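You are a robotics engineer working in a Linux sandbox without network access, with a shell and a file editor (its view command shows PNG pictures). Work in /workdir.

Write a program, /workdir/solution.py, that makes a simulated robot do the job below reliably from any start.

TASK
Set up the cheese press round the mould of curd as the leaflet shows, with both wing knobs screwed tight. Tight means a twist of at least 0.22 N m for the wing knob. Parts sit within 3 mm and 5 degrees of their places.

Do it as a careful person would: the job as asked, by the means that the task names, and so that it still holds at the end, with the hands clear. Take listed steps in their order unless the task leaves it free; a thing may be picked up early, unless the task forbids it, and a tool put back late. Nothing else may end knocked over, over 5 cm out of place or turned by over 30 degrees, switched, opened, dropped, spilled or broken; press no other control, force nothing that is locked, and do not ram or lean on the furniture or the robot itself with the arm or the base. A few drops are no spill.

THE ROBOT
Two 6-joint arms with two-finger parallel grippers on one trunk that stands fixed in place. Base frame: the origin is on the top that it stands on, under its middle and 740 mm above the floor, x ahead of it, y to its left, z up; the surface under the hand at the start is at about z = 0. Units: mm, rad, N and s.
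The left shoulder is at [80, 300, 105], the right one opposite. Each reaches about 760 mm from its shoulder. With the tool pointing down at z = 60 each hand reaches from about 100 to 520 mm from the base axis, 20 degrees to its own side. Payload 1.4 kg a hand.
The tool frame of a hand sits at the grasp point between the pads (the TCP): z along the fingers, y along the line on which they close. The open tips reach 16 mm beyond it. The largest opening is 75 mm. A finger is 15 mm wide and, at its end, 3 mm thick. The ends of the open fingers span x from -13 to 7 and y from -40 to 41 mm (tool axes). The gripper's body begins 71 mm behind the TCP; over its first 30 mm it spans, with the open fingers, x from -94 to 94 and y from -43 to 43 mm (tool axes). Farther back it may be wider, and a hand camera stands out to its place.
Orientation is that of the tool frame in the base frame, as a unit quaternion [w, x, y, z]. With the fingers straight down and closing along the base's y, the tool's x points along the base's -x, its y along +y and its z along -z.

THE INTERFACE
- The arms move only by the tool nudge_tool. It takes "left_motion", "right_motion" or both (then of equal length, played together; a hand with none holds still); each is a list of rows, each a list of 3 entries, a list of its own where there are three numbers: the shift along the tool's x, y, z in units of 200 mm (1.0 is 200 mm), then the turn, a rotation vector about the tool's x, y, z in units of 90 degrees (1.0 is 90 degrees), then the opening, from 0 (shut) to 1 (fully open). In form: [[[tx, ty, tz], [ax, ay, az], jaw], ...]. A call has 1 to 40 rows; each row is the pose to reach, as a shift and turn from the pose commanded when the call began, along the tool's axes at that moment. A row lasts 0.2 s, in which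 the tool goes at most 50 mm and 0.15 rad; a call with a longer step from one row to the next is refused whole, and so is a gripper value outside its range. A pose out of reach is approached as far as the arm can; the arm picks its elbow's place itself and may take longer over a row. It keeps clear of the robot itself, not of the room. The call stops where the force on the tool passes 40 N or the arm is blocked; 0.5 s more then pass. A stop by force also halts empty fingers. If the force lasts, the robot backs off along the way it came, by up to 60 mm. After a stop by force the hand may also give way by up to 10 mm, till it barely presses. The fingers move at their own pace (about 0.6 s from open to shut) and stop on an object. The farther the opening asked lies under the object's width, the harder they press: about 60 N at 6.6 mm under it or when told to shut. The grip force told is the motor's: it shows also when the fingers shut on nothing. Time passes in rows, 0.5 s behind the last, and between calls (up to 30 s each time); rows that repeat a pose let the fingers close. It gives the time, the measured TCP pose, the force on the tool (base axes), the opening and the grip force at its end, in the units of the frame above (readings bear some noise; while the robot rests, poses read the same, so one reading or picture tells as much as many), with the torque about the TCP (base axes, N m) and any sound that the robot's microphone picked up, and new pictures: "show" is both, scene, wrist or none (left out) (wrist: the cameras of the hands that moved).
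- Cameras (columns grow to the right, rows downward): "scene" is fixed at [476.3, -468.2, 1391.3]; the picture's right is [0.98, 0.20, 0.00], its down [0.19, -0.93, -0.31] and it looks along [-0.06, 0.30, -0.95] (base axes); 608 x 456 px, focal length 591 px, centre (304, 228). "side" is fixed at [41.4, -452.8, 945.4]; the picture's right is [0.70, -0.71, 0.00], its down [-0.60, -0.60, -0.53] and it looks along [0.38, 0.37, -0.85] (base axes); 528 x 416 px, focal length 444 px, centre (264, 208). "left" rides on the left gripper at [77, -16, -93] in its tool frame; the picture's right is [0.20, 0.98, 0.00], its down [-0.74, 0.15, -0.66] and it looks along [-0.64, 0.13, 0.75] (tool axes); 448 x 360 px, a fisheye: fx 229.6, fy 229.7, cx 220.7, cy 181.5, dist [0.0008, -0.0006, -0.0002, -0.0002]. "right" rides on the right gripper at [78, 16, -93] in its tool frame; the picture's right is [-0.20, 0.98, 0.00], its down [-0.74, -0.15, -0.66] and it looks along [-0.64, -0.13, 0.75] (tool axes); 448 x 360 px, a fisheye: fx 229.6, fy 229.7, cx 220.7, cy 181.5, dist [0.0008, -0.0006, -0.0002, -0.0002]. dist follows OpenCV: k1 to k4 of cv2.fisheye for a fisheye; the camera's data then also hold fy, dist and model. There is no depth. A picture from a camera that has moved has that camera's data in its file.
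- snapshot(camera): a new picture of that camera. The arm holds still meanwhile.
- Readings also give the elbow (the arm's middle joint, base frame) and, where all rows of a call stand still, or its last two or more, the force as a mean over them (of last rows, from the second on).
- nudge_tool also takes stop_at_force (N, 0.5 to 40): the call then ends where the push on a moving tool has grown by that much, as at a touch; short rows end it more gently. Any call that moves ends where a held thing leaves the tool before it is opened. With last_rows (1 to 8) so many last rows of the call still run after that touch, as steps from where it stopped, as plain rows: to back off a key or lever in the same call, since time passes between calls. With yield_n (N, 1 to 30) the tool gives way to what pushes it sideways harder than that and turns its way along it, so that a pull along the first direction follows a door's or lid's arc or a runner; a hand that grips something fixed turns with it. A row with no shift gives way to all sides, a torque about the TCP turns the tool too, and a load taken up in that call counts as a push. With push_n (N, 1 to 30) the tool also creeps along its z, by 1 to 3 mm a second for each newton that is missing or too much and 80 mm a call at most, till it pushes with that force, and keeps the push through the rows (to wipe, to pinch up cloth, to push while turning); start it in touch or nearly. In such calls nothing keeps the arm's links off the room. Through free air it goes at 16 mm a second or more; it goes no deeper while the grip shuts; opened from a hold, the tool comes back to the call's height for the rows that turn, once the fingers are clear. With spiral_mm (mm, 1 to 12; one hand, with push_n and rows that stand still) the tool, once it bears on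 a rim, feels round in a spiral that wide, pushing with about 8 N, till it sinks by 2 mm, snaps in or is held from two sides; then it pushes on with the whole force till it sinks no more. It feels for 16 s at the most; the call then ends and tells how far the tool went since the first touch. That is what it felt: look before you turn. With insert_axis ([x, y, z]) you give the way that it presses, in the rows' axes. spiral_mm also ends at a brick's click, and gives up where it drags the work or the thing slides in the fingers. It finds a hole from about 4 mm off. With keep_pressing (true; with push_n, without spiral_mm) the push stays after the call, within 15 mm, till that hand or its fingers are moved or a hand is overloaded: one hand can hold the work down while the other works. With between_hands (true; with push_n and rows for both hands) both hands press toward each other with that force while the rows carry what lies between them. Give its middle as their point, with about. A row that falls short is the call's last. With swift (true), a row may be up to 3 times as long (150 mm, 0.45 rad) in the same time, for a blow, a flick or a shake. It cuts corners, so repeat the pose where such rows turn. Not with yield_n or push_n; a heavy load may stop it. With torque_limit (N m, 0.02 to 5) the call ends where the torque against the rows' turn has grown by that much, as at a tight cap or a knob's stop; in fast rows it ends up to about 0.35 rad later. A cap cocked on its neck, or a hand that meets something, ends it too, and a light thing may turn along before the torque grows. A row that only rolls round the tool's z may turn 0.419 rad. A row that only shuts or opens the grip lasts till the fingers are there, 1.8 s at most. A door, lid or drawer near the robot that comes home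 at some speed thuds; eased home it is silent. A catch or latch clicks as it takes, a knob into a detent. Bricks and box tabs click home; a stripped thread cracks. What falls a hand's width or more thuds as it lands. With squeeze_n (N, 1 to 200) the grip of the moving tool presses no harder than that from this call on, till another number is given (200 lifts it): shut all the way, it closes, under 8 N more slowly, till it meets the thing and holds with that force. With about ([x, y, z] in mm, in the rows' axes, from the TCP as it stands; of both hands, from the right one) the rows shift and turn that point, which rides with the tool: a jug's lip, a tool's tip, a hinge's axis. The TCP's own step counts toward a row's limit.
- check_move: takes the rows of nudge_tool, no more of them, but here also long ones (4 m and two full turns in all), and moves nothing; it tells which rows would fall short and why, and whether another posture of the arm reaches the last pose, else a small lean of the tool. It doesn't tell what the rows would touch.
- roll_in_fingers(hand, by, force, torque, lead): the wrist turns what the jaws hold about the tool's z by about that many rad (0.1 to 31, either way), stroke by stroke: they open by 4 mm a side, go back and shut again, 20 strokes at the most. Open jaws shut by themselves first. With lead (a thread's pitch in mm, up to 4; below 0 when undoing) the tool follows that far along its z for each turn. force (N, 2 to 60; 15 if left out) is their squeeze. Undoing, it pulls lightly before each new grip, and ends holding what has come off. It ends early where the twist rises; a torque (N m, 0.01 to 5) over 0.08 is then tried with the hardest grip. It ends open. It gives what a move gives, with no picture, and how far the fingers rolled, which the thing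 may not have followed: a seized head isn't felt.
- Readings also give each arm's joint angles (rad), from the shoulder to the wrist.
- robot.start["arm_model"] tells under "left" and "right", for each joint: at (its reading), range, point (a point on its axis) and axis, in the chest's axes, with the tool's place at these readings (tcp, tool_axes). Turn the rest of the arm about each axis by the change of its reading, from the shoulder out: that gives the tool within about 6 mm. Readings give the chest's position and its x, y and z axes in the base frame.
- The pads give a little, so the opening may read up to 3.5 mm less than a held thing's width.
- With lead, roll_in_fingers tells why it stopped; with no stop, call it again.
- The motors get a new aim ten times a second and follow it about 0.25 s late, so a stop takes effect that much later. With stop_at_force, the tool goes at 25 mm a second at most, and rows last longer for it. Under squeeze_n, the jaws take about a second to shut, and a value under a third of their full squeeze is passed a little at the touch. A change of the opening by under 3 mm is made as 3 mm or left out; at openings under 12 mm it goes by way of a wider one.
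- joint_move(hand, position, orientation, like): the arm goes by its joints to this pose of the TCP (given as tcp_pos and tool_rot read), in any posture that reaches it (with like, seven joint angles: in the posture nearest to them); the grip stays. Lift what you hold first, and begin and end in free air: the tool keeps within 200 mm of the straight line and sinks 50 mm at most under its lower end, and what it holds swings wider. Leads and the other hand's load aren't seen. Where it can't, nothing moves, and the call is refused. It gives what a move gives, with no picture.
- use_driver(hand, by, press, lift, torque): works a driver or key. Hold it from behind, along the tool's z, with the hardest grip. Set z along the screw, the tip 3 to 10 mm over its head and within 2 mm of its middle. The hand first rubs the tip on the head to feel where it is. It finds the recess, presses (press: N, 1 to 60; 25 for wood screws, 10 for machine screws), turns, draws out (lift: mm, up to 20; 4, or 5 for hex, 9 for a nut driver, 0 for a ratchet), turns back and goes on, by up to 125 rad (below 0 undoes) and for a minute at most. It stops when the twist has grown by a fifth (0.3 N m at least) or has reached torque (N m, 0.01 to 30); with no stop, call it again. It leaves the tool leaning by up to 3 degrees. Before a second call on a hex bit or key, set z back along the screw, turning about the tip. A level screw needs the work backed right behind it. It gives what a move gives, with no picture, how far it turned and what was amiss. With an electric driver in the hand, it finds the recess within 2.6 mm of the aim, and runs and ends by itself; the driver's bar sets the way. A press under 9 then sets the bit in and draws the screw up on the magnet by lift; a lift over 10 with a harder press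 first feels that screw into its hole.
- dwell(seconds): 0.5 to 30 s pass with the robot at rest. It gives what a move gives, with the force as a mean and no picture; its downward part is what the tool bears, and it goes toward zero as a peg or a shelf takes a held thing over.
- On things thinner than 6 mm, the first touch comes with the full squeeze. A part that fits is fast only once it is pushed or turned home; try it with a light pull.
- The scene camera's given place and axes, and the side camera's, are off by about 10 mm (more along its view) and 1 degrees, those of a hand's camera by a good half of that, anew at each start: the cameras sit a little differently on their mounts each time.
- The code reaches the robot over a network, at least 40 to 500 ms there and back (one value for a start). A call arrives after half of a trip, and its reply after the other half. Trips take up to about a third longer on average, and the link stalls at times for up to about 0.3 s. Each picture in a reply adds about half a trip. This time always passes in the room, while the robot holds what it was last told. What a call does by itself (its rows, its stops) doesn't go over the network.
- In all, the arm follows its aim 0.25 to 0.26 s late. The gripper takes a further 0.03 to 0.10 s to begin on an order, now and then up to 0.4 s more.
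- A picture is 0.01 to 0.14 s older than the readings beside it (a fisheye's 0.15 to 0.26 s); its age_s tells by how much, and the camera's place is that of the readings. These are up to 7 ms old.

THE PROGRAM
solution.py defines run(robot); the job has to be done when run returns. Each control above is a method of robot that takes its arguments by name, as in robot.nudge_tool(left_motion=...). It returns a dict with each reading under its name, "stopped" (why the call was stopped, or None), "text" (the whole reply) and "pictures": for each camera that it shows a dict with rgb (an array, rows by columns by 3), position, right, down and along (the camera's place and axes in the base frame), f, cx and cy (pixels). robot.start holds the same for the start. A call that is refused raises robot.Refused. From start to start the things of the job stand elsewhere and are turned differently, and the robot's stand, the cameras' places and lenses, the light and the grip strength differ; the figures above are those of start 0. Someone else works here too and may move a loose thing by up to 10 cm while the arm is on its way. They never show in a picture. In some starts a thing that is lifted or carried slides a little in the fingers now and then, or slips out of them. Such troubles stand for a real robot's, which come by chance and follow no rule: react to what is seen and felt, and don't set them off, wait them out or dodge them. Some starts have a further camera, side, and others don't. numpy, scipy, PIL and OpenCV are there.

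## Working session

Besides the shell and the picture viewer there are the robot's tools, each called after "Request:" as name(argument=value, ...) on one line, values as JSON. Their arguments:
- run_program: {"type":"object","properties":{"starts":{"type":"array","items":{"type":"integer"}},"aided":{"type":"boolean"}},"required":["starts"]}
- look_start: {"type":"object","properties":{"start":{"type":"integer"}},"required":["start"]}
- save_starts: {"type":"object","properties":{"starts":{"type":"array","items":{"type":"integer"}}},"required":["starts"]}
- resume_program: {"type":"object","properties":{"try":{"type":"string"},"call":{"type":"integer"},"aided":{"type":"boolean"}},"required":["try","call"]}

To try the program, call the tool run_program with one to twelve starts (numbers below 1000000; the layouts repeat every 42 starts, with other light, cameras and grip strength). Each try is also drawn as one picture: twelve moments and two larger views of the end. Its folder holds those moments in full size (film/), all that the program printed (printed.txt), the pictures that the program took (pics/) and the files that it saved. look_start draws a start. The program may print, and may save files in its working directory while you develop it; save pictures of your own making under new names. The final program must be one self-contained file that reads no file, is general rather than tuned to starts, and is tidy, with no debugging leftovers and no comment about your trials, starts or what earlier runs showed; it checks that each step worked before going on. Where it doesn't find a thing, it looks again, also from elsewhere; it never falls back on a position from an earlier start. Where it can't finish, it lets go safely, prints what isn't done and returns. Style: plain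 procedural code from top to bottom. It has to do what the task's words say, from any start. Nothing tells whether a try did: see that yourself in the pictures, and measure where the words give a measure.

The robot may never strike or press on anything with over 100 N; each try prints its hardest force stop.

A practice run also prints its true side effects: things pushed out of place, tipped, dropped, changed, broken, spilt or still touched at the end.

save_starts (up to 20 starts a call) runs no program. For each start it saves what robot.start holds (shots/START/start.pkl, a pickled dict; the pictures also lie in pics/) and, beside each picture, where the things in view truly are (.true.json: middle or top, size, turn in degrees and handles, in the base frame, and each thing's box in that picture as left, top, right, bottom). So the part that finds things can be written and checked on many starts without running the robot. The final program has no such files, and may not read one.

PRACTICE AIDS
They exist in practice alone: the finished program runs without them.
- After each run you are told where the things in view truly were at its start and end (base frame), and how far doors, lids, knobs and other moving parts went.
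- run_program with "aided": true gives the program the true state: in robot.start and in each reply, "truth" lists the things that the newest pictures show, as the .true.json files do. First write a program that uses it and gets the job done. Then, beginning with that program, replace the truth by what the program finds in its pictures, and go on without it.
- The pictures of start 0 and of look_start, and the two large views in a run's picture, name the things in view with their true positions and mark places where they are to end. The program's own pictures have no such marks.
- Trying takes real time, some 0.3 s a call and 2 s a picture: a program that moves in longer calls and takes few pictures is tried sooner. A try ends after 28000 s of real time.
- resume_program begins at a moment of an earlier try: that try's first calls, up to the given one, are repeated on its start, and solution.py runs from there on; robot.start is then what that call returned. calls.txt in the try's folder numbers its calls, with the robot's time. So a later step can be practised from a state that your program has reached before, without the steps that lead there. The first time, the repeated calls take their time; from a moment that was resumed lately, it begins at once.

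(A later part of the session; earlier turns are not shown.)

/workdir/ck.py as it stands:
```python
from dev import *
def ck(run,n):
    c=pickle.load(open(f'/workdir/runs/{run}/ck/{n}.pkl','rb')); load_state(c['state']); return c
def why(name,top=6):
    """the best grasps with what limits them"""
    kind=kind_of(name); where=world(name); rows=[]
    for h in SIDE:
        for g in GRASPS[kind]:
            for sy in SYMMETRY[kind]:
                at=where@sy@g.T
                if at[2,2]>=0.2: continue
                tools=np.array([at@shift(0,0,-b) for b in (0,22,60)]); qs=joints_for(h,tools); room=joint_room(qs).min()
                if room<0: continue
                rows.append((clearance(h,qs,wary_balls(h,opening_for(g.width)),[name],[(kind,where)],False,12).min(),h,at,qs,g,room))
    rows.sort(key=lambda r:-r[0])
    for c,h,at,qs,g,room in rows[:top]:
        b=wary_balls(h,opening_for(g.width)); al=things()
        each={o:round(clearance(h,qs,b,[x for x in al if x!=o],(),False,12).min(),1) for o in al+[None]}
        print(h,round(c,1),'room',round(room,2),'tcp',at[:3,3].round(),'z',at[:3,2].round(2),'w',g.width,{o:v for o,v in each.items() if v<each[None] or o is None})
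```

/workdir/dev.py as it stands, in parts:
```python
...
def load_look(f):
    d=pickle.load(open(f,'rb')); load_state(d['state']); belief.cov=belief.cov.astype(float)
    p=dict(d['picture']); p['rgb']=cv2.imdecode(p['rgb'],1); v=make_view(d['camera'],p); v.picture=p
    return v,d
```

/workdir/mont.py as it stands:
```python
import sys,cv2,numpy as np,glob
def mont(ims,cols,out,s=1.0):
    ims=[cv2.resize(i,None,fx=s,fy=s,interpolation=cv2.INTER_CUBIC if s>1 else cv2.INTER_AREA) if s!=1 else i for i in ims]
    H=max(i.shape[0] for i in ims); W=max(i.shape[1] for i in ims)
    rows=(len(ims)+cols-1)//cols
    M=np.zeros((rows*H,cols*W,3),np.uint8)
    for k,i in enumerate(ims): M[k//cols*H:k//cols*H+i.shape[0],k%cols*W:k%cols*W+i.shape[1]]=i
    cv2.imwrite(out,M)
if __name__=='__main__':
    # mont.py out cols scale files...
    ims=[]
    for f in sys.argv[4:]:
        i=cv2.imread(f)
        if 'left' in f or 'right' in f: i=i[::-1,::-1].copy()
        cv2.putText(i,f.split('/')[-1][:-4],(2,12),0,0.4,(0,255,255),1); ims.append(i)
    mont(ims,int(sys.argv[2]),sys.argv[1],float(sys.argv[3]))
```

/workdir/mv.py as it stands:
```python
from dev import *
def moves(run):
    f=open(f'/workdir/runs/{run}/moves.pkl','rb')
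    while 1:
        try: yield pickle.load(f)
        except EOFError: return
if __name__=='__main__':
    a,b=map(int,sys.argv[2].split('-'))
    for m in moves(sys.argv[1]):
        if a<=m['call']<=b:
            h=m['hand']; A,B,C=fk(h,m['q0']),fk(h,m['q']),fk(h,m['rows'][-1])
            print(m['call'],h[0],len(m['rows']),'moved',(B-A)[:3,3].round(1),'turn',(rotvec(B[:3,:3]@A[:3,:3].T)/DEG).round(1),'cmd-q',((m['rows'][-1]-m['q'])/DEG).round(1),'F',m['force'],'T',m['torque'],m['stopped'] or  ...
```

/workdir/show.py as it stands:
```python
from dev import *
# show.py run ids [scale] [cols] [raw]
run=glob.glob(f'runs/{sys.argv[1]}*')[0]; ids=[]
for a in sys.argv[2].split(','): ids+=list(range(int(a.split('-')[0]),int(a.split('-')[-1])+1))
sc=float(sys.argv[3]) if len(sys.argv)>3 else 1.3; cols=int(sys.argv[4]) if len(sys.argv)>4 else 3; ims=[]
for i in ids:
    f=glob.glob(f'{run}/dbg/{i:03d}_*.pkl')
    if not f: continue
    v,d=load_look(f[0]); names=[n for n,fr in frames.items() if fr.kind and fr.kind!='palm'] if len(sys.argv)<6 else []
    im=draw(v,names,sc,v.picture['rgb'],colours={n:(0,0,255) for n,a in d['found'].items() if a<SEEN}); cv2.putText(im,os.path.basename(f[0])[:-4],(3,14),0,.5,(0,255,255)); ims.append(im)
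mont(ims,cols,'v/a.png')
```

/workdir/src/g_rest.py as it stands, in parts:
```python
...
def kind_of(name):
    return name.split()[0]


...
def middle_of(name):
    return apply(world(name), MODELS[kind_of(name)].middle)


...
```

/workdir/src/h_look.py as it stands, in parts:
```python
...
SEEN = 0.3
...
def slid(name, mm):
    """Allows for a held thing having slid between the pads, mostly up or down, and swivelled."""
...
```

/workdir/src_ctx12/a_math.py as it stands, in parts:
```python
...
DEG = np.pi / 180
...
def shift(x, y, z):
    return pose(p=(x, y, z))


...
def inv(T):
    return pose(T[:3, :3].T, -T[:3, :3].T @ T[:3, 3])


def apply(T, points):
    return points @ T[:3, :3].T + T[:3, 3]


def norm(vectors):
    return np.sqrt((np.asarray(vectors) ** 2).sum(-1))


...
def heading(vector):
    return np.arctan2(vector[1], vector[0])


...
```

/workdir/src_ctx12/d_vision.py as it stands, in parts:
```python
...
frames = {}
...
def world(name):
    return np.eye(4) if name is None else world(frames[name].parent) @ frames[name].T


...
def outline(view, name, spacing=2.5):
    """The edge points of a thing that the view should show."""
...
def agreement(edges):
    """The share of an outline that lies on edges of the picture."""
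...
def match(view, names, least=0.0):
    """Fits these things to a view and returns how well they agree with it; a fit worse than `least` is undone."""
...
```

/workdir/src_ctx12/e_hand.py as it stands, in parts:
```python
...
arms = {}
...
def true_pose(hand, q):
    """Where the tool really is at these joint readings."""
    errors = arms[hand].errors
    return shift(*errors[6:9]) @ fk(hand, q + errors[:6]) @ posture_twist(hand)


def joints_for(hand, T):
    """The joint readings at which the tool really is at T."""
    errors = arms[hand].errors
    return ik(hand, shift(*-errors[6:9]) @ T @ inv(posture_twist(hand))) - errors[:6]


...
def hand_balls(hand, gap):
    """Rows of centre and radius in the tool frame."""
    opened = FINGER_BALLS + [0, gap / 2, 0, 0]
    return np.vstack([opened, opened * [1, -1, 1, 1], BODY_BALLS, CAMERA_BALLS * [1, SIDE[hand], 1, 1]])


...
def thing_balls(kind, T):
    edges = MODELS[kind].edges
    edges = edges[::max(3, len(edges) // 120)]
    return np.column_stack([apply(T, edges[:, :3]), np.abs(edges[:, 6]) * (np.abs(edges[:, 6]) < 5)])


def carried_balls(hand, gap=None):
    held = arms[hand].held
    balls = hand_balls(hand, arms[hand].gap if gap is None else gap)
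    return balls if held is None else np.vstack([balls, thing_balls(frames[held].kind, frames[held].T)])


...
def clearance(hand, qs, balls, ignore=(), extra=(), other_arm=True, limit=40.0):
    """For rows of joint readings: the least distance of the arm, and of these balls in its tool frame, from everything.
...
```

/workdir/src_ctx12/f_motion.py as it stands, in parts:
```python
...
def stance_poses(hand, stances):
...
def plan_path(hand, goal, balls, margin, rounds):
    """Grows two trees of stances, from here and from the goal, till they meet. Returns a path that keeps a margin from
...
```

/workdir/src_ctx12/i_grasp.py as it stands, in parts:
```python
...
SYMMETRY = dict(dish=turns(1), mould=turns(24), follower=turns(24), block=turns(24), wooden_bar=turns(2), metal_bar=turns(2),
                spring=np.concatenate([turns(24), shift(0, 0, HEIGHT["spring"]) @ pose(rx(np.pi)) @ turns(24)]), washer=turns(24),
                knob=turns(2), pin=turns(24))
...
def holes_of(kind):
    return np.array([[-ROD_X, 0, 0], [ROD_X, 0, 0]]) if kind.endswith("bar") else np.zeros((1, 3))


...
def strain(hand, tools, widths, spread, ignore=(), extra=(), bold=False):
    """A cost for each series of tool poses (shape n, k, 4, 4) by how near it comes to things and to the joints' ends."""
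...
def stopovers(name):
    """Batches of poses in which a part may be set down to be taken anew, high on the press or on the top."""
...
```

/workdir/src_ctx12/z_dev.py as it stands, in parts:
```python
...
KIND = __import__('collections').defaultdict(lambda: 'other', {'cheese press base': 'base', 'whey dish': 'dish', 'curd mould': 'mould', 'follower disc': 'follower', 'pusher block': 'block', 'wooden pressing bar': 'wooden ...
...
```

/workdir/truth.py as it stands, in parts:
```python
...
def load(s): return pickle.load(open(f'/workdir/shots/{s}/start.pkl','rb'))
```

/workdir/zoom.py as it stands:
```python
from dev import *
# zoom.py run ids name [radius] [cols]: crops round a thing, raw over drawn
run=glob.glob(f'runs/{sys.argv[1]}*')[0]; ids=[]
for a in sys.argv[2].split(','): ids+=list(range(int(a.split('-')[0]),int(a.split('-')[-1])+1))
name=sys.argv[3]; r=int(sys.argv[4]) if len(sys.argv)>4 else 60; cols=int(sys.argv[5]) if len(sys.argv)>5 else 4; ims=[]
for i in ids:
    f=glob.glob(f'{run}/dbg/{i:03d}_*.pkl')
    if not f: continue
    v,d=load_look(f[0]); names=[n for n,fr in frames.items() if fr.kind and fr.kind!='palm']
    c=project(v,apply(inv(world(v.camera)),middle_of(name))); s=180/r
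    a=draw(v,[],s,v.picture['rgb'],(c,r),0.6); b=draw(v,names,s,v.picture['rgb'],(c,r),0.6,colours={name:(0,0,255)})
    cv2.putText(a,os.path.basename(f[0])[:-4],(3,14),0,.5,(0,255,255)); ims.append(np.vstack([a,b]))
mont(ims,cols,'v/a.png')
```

```bash
cd /workdir; cat > t54.py <<'EOF'
from dev import *
# track of a truth object through a run
run,kind=sys.argv[1],sys.argv[2]; last=None
for f in sorted(glob.glob(f'runs/{run}/dbg/*.pkl'),key=lambda f:int(os.path.basename(f).split('_')[0])):
    d=pickle.load(open(f,'rb'))
    for t in d['truth']:
        if KIND[t['name']]==kind:
            c=np.r_[t['centre'],t['yaw']]
            if last is None or np.abs(c-last).max()>float(sys.argv[3]): print(os.path.basename(f),'call',d['state']['calls'],c); last=c
EOF
./py t54.py 051_start90 board 2; ./py t54.py 051_start92 base 3; W=170 ./lg 051_start92 | grep -E "^\[[0-9]+ (SETB|goal|drag|=====|pull)" | head -40 | cut -c1-110
```

```text
001_scene.pkl call 1 [441. 370.  18. -78.]
247_right.pkl call 664 [433. 387.  18. -76.]
292_right.pkl call 723 [420. 405.  18. -75.]
562_right.pkl call 1067 [416. 407.  18. -75.]
001_scene.pkl call 1 [510. 100. 112.   5.]
019_right.pkl call 25 [492.  82. 112.  15.]
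023_left.pkl call 37 [490.  98. 112.  23.]
090_right.pkl call 282 [480. 141. 112.   0.]
091_scene.pkl call 289 [478. 146. 112.  -2.]
[13 ===== set_base base checkpoint 13 cpu 30 wall 132 MB 322
[13 goal [483.28 85.04 -4.71] 27
[13 drag right 3.2 [-13.52 -40.72 -0. ] z 94 tilt 68
[21 pull 3 [ 0.27 6.16 -0.51] [3.1, 8.2, -2.8]
[22 pull 4.5 [-0.41 2.24 -0.88] [3.9, 8, -0.4]
[26 drag left 3.5 [-10.17 30.56 -1.24] z 94 tilt 68
[34 pull 3 [4.83 1.62 1.58] [5.5, -3.9, -0.7]
[38 ===== fit dish checkpoint 38 cpu 34 wall 191 MB 322
[73 ===== fit mould checkpoint 73 cpu 40 wall 258 MB 322
[106 ===== fit follower checkpoint 106 cpu 44 wall 311 MB 322
[139 ===== fit block checkpoint 139 cpu 47 wall 374 MB 322
[179 ===== fit wooden_bar checkpoint 179 cpu 51 wall 467 MB 322
[276 SETBACK the wooden_bar doesn't go in 
[297 SETBACK there is no way to take the wooden_bar 
[353 ===== fit spring 1 checkpoint 353 cpu 84 wall 985 MB 322
[402 ===== fit spring 2 checkpoint 402 cpu 87 wall 1072 MB 322
[431 ===== fit metal_bar checkpoint 431 cpu 90 wall 1128 MB 322
[487 ===== fit washer 1 checkpoint 487 cpu 99 wall 1306 MB 322
[519 ===== fit washer 2 checkpoint 519 cpu 102 wall 1356 MB 322
[543 ===== fit knob 1 checkpoint 543 cpu 104 wall 1406 MB 322
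[597 ===== turn knob 1 checkpoint 597 cpu 108 wall 1562 MB 322
[995 ===== fit knob 2 checkpoint 995 cpu 148 wall 2793 MB 322
[1028 ===== turn knob 2 checkpoint 1028 cpu 152 wall 2930 MB 322
[1190 ===== tighten knob 2 checkpoint 1190 cpu 168 wall 3708 MB 322
[1359 ===== tighten knob 1 checkpoint 1359 cpu 174 wall 4306 MB 322
[1478 ===== fit pin checkpoint 1478 cpu 179 wall 4647 MB 322
[1516 ===== [] checkpoint 1516 cpu 183 wall 4722 MB 322
```

```bash
cd /workdir; W=150 ./lg 051_start92 '= fit wooden_bar' | grep -v -e search -e belief | head -64; ./py mv.py 051_start92 276-288 | cut -c1-170;  ./py show.py 051_start92 69,70,87,88,90,91 0.9 3
```

```text
[179 ===== fit wooden_bar checkpoint 179 cpu 51 wall 467 MB 322
[179 plan wooden_bar left cost 5.67 tilt 34 [-31.78 0. 18.61] [[ 0. 0. 1. ]
 91.95 139.9 ]]
[181 look 63 left 8 {'wooden_bar': 0.75}
[183 look 64 left 7 {'wooden_bar': 0.74}
[186 closed wooden_bar 31.5 [0.21 0.12 0.25]
[188 look 65 left 7 {'wooden_bar': 0.7}
[190 look 66 left 8 {'wooden_bar': 0.74}
[195 plan wooden_bar right cost 2.24 tilt 90 [47.86 15.16 9.1 ] None
[199 look 67 right 9 {'wooden_bar': 0.95}
[201 look 68 right 9 {'wooden_bar': 0.86}
[204 closed wooden_bar 18.5 [-0.43 0.01 0.65]
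[206 look 69 right 10 {'wooden_bar': 0.72}
[206 place wooden_bar cost 1.02 drop 0
[208 look 70 right 10 {'wooden_bar': 0.79}
[211 look 71 left 9 {'base': 0.7, 'wooden_bar': 0.64}
[212 look 72 right 10 {'base': 0.72, 'wooden_bar': 0.78}
[215 lined up 2 2.5 [[-0, 0.4, 8.4], [-0, 0.4, 7.4]]
[218 sunk [[-0.2, 0.7, 1.4], [-0.1, 0.6, -2.8]] [0, -0.1, 0.4]
[219 sunk [[-0.9, 1.8, -0], [-0.4, 0.6, -0.5]] [1.5, 1.5, 1.9]
[220 sunk [[-2.8, 2.5, 0.7], [-2, 0.8, -1.5]] [2.2, 1.5, -0.8]
[221 sunk [[-2.9, 2.1, -0.3], [-1.8, -0.3, -0.7]] [2.3, 3.3, 0.6]
[222 sunk [[-2.5, 2.6, 0.4], [-1.5, 0.3, -1.9]] [2.6, 2.1, 0.1]
[224 look 73 right 10 {'wooden_bar': 0.83}
[226 look 74 left 9 {'base': 0.7, 'wooden_bar': 0.66}
[227 look 75 right 10 {'base': 0.75, 'wooden_bar': 0.83}
[230 lined up 2 2.1 [[-0.2, 0.1, 8.4], [-0.2, 0.2, 7]]
[233 sunk [[-0.5, 1.3, -0.8], [-0.1, 0.6, -4.5]] [0.5, -0.1, 0.5]
[234 sunk [[-1.7, 2.7, -1.5], [-0.9, 0.9, -1.9]] [1.3, 1.4, 1.1]
[235 sunk [[-1.9, 2.3, -0.9], [-1.3, 0.8, -2]] [2, 1.9, 0.6]
[236 sunk [[-2.8, 2.5, -1.3], [-2, 0.7, -1]] [1.7, 2.5, 1.1]
[237 sunk [[-2.7, 1.9, -0.1], [-1.9, 0.2, -4.4]] [2.6, 2.9, 0]
[239 look 76 right 10 {'wooden_bar': 0.84}
[241 look 77 left 9 {'base': 0.69, 'wooden_bar': 0.67}
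[242 look 78 right 10 {'base': 0.75, 'wooden_bar': 0.84}
[245 lined up 2 2.8 [[-0.5, 0.5, 5.4], [-0.4, 0.4, 5.7]]
[246 look 79 left 9 {'base': 0.71, 'wooden_bar': 0.64}
[247 look 80 right 10 {'base': 0.76, 'wooden_bar': 0.85}
[250 lined up 2 1.5 [[-0.6, 0.3, 6.6], [-0.4, -0, 6.2]]
[254 sunk [[0, 0.3, 7.9], [0.1, 0.3, 1.4]] [-1.2, 0.6, 0.9]
[255 sunk [[-0.6, 1.4, -1], [-0.2, 0.5, -3.2]] [-1, 0, 0.8]
[257 look 81 left 9 {'base': 0.71, 'wooden_bar': 0.75}
[258 look 82 right 10 {'base': 0.72, 'wooden_bar': 0.72}
[258 runs free [ 2.61 -9.4 ] -22 12.9
[260 look 83 right 10 {'wooden_bar': 0.81}
[262 look 84 left 9 {'base': 0.7, 'wooden_bar': 0.64}
[263 look 85 right 10 {'base': 0.75, 'wooden_bar': 0.83}
[266 lined up 2 1.4 [[0.5, -0.5, 2.8], [0.4, -0.3, 4.1]]
[270 sunk [[-0, 0.5, 0.5], [0.1, 0.2, -4]] [-0.2, 0.7, 0.3]
[271 sunk [[-1.3, 3.4, -0.1], [-0.6, 1.8, -2.7]] [3, 1.5, 0.9]
[272 sunk [[-2.4, 2.1, -0.1], [-1.9, 1, -1.3]] [2.2, 1.6, 0.9]
[273 sunk [[-2.3, 1.7, 0.3], [-1.6, 0.1, -2.4]] [2.8, 1.9, 0.4]
[274 sunk [[-3.3, 2.3, 0.2], [-2.5, 0.5, -1.3]] [2.5, 3.1, 0.6]
[276 look 86 right 10 {'wooden_bar': 0.86}
[276 SETBACK the wooden_bar doesn't go in 
[277 look 87 scene 10 {'base': 0.66}
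[278 look 88 side 9 {'base': 0.6}
[280 look 89 right 10 {'wooden_bar': 0.85}
[282 lined up anew 4 6 of 9
[282 look 90 right 10 {'mould': 0.1, 'block': 0.17, 'spring 1': 0.13, 'wooden_bar': 0.81}
[283 LAG [-1.34 4.91 0.34 11.88 -1.53 -1.4 ] clock: 535.5 left_tcp_pos: [343.6, 153.3, 278.6] left_tool_rot: [0.498, -0.049, 0.83, -0.245] left_contac
[284 LAG [-1.36 4.77 1.14 11.65 -1.23 -1.46] clock: 536.9 left_tcp_pos: [343.6, 153.3, 278.6] left_tool_rot: [0.498, -0.049, 0.83, -0.245] left_contac
[285 LAG [-1.16 4.69 -0.2 12.41 0.33 -1.33] clock: 544.3 left_tcp_pos: [343.6, 153.3, 278.7] left_tool_rot: [0.498, -0.05, 0.83, -0.246] left_contact_
[289 lined up anew 5 5 of 8
279 r 2 moved [0.1 0.  0.5] turn [-0. -0. -0.] cmd-q [ 0.  -2.2 -1.4 -0.1  1.  -1.1] F [-0.4, 0.4, -2.5] T [0.0, -0.06, 0.02] 
281 r 36 moved [-17.9  41.1  -8.6] turn [  9.4  -0.9 -54.1] cmd-q [-0.5  3.4 -1.1  4.2  0.4 -1.4] F [-8.6, -8.1, 4.0] T [0.02, 0.54, 0.6] 
283 r 13 moved [-1.2  1.9 -2.7] turn [ 5.2 -3.7  0.6] cmd-q [-1.3  4.9  0.3 11.9 -1.5 -1.4] F [-10.8, -9.4, 8.8] T [0.08, 0.76, 0.7] 
284 r 3 moved [-0.2  0.9 -0.4] turn [-0.2  0.1  0.2] cmd-q [-1.4  4.8  1.1 11.7 -1.2 -1.5] F [-9.9, -8.4, 8.5] T [0.14, 0.79, 0.63] 
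285 r 33 moved [0.4 3.9 0.3] turn [ 0.7 -1.   1.3] cmd-q [-1.2  4.7 -0.2 12.4  0.3 -1.3] F [-11.7, -10.4, 8.5] T [0.08, 0.79, 0.79] 
286 r 3 moved [-0.8 -1.6  4.4] turn [ 1.2 -0.3 -0. ] cmd-q [-0.  -0.  -0.2  0.7 -0.1 -0.4] F [-1.3, -1.4, 0.6] T [-0.01, 0.18, 0.19] 
287 r 2 moved [-0.6 -1.4  5.2] turn [ 1.1 -0.6 -0.1] cmd-q [-0.   0.1 -0.2  1.7 -0.2 -0.5] F [-0.4, 0.1, 0.8] T [0.02, 0.05, 0.05] 
288 r 5 moved [-35.1 -23.3 -14.2] turn [0.3 0.2 0.1] cmd-q [ 0.6 -1.7  0.9 -1.5  0.8 -1.2] F [1.5, 1.5, -0.7] T [-0.02, 0.02, 0.04] 
```

View /workdir/v/a.png

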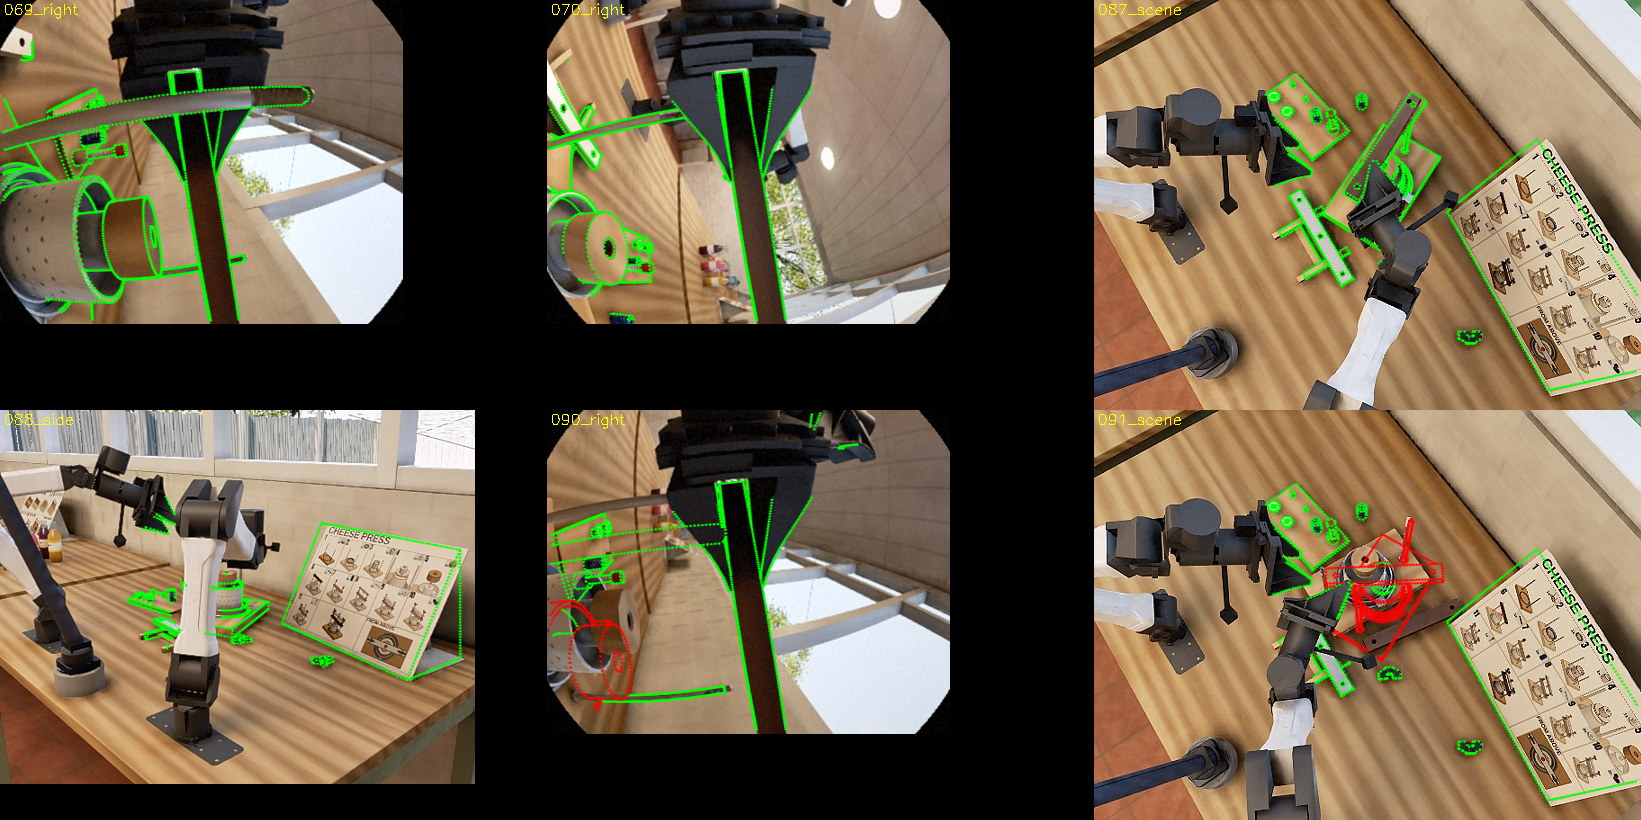

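```bash
cd /workdir; cat > t55.py <<'EOF'
from ck import *
from mv import moves
v,d=load_look('runs/051_start92/dbg/089_right.pkl')
m=[m for m in moves('051_start92') if m['call']==281][0]
T=frames['wooden_bar'].T; B=world('base')
print('bar truth',[(t['centre'],t['yaw'],t['tilt']) for t in d['truth'] if KIND[t['name']] in('wooden_bar','base')], 'mine',middle_of('wooden_bar'),B[:3,3])
for q in m['rows'][::2]:
    W=inv(B)@true_pose('right',q)@T
    print(apply(W,holes_of('bar')).round().tolist(), clearance('right',q[None],carried_balls('right')).round(), clearance('right',q[None],hand_balls('right',18)).round())
for k in ('wooden_bar','metal_bar','dish','mould'):
    b=thing_balls(k,np.eye(4)); dd=norm(b[:,None,:3]-b[:,:3])+1e3*np.eye(len(b)); print(k,len(b),np.percentile(dd.min(1),[50,100]))
print(thing_balls('wooden_bar',np.eye(4))[:14])
EOF
./py t55.py; W=150 ./lg 051_start92 '= fit wooden_bar' | grep  belief | head -6; ./py zoom.py 051_start92 71,74,77,81 wooden_bar 150 4
```

```text
bar truth [([490.0, 98.0, 112.0], 23.0, 0), ([488.0, 101.0, 240.0], 26.0, 2)] mine [487.85  88.64 239.06] [487.82  89.43  -2.67]
[[88.0, -4.0, 259.0], [-101.0, 2.0, 250.0]] [19.] [19.]
[[87.0, -14.0, 261.0], [-102.0, 4.0, 252.0]] [20.] [20.]
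[[84.0, -25.0, 259.0], [-103.0, 5.0, 252.0]] [20.] [20.]
[[82.0, -36.0, 252.0], [-103.0, 7.0, 250.0]] [18.] [18.]
[[78.0, -47.0, 240.0], [-104.0, 8.0, 244.0]] [13.] [13.]
[[73.0, -57.0, 233.0], [-104.0, 10.0, 242.0]] [10.] [10.]
[[68.0, -68.0, 230.0], [-104.0, 11.0, 241.0]] [9.] [9.]
[[63.0, -77.0, 228.0], [-104.0, 12.0, 240.0]] [9.] [9.]
[[57.0, -87.0, 225.0], [-104.0, 13.0, 239.0]] [8.] [8.]
[[52.0, -96.0, 231.0], [-103.0, 14.0, 243.0]] [7.] [7.]
[[47.0, -104.0, 220.0], [-100.0, 16.0, 235.0]] [3.] [3.]
[[42.0, -111.0, 203.0], [-97.0, 17.0, 221.0]] [-3.] [-3.]
[[41.0, -116.0, 216.0], [-90.0, 21.0, 234.0]] [-7.] [-7.]
[[43.0, -115.0, 210.0], [-80.0, 29.0, 222.0]] [-13.] [-13.]
[[45.0, -111.0, 201.0], [-70.0, 40.0, 210.0]] [-18.] [-18.]
[[50.0, -95.0, 195.0], [-62.0, 59.0, 198.0]] [-24.] [-24.]
[[53.0, -79.0, 190.0], [-55.0, 77.0, 188.0]] [-25.] [-25.]
[[54.0, -75.0, 188.0], [-53.0, 82.0, 185.0]] [-24.] [-24.]
wooden_bar 138 [9.02 9.14]
metal_bar 139 [9.02 9.16]
dish 127 [6.02 9.07]
mould 125 [ 4.92 12.  ]
[[-115.    -16.      0.76    0.  ]
 [-115.    -16.      9.86    0.  ]
 [-115.    -15.24    0.      0.  ]
 [-115.     -6.1     0.      0.  ]
 [-115.      3.05    0.      0.  ]
 [-115.     12.19    0.      0.  ]
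 [-109.74  -16.      0.      0.  ]
 [-100.72  -16.      0.      0.  ]
 [ -91.7   -16.      0.      0.  ]
 [ -82.68  -16.      0.      0.  ]
 [ -73.66  -16.      0.      0.  ]
 [ -64.64  -16.      0.      0.  ]
 [ -55.62  -16.      0.      0.  ]
 [ -46.6   -16.      0.      0.  ]]
[215 belief - truth [ 0. -2. -3.]
[230 belief - truth [ 2. -4. -2.]
[245 belief - truth [ 1. -5. -5.]
[250 belief - truth [ 2. -4. -0.]
[266 belief - truth [ 3. -3. -3.]
[324 belief - truth [-2. 1. 2.]
```

View /workdir/v/a.png

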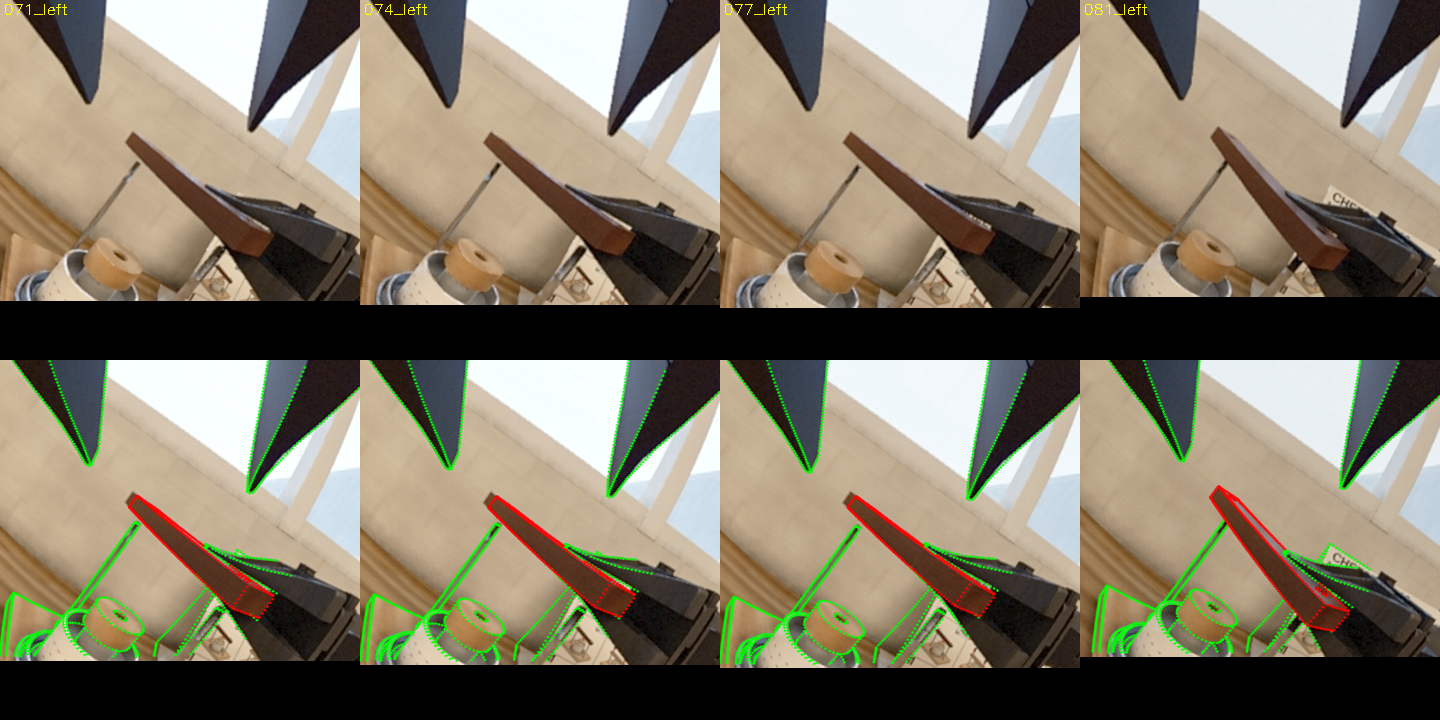

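```bash
cd /workdir; cat > t56.py <<'EOF'
from ck import *
name='wooden_bar'; hand='right'
v,d=load_look('runs/051_start92/dbg/087_scene.pkl')
print('before',heading(world(name)[:3,0])/DEG-heading(world('base')[:3,0])/DEG, (inv(world('base'))@world(name))[:3,3],agreement(outline(v,name)))
slid(name,2); print(match(v,[name],SEEN))
print('after',heading(world(name)[:3,0])/DEG-heading(world('base')[:3,0])/DEG, (inv(world('base'))@world(name))[:3,3], (inv(world('base'))@world(name))[2,:3])
v,d=load_look('runs/051_start92/dbg/089_right.pkl')
for drop, batch in itertools.product((0,), stopovers(name)):
    places = np.concatenate([where @ SYMMETRY[kind_of(name)] for where in batch])
    at = shift(0, 0, drop) @ places @ inv(frames[name].T)
    costs = strain(hand, np.stack([at, at @ shift(0, 0, -22), shift(0, 0, 30) @ at], 1), np.full(len(at), arms[hand].width), 0, [name], bold=True)
    print(costs); 
    if costs.min()<12: break
T=shift(0,0,30)@at[costs.argmin()]; q=joints_for(hand,T)[None]
print((inv(world('base'))@places[costs.argmin()]).round(2))
print(clearance(hand,q,hand_balls(hand,18)),clearance(hand,q,hand_balls(hand,18),other_arm=False),clearance(hand,q,carried_balls(hand),other_arm=False))
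for margin, rounds in ((24, 40), (14, 40), (9, 120), (5, 250)):
    p=plan_path(hand,T,carried_balls(hand),margin,rounds)
    if p is not None:
        qs=joints_for(hand,stance_poses(hand,p[:,:6])); print(margin,p[:,6].round(),clearance(hand,qs,carried_balls(hand),other_arm=False).round()); break
EOF
./py t56.py
```

```text
before -180.216737505644 [ -0.81  -0.14 231.92] 0.4148122563382944
0.8039645054747783
after -177.1891257736377 [ -0.22   3.82 232.67] [-0.    0.01  1.  ]
[ inf  inf  inf  inf  inf  inf 0.95  inf  inf  inf  inf  inf]
[[ -0.57  -0.82  -0.     0.19]
 [  0.82  -0.57  -0.     0.26]
 [  0.    -0.     1.   142.22]
 [  0.     0.     0.     1.  ]]
[-13.99] [12.73] [12.73]
24 [ 10.   7.   5.   5.   5.   7.   7.   8.   9.   5.   0.  -2.  -3.  -3.  -5.  -7.  -8.  -9.  -9.  -9.  -8.  -6. -10. -14.] [10.  7.  5.  5.  5.  7.  7.  8.  9.  5.  0. -2. -3. -3. -2. -1.  0.  2.  4.  7. 10. 13. 13. 13.]
```

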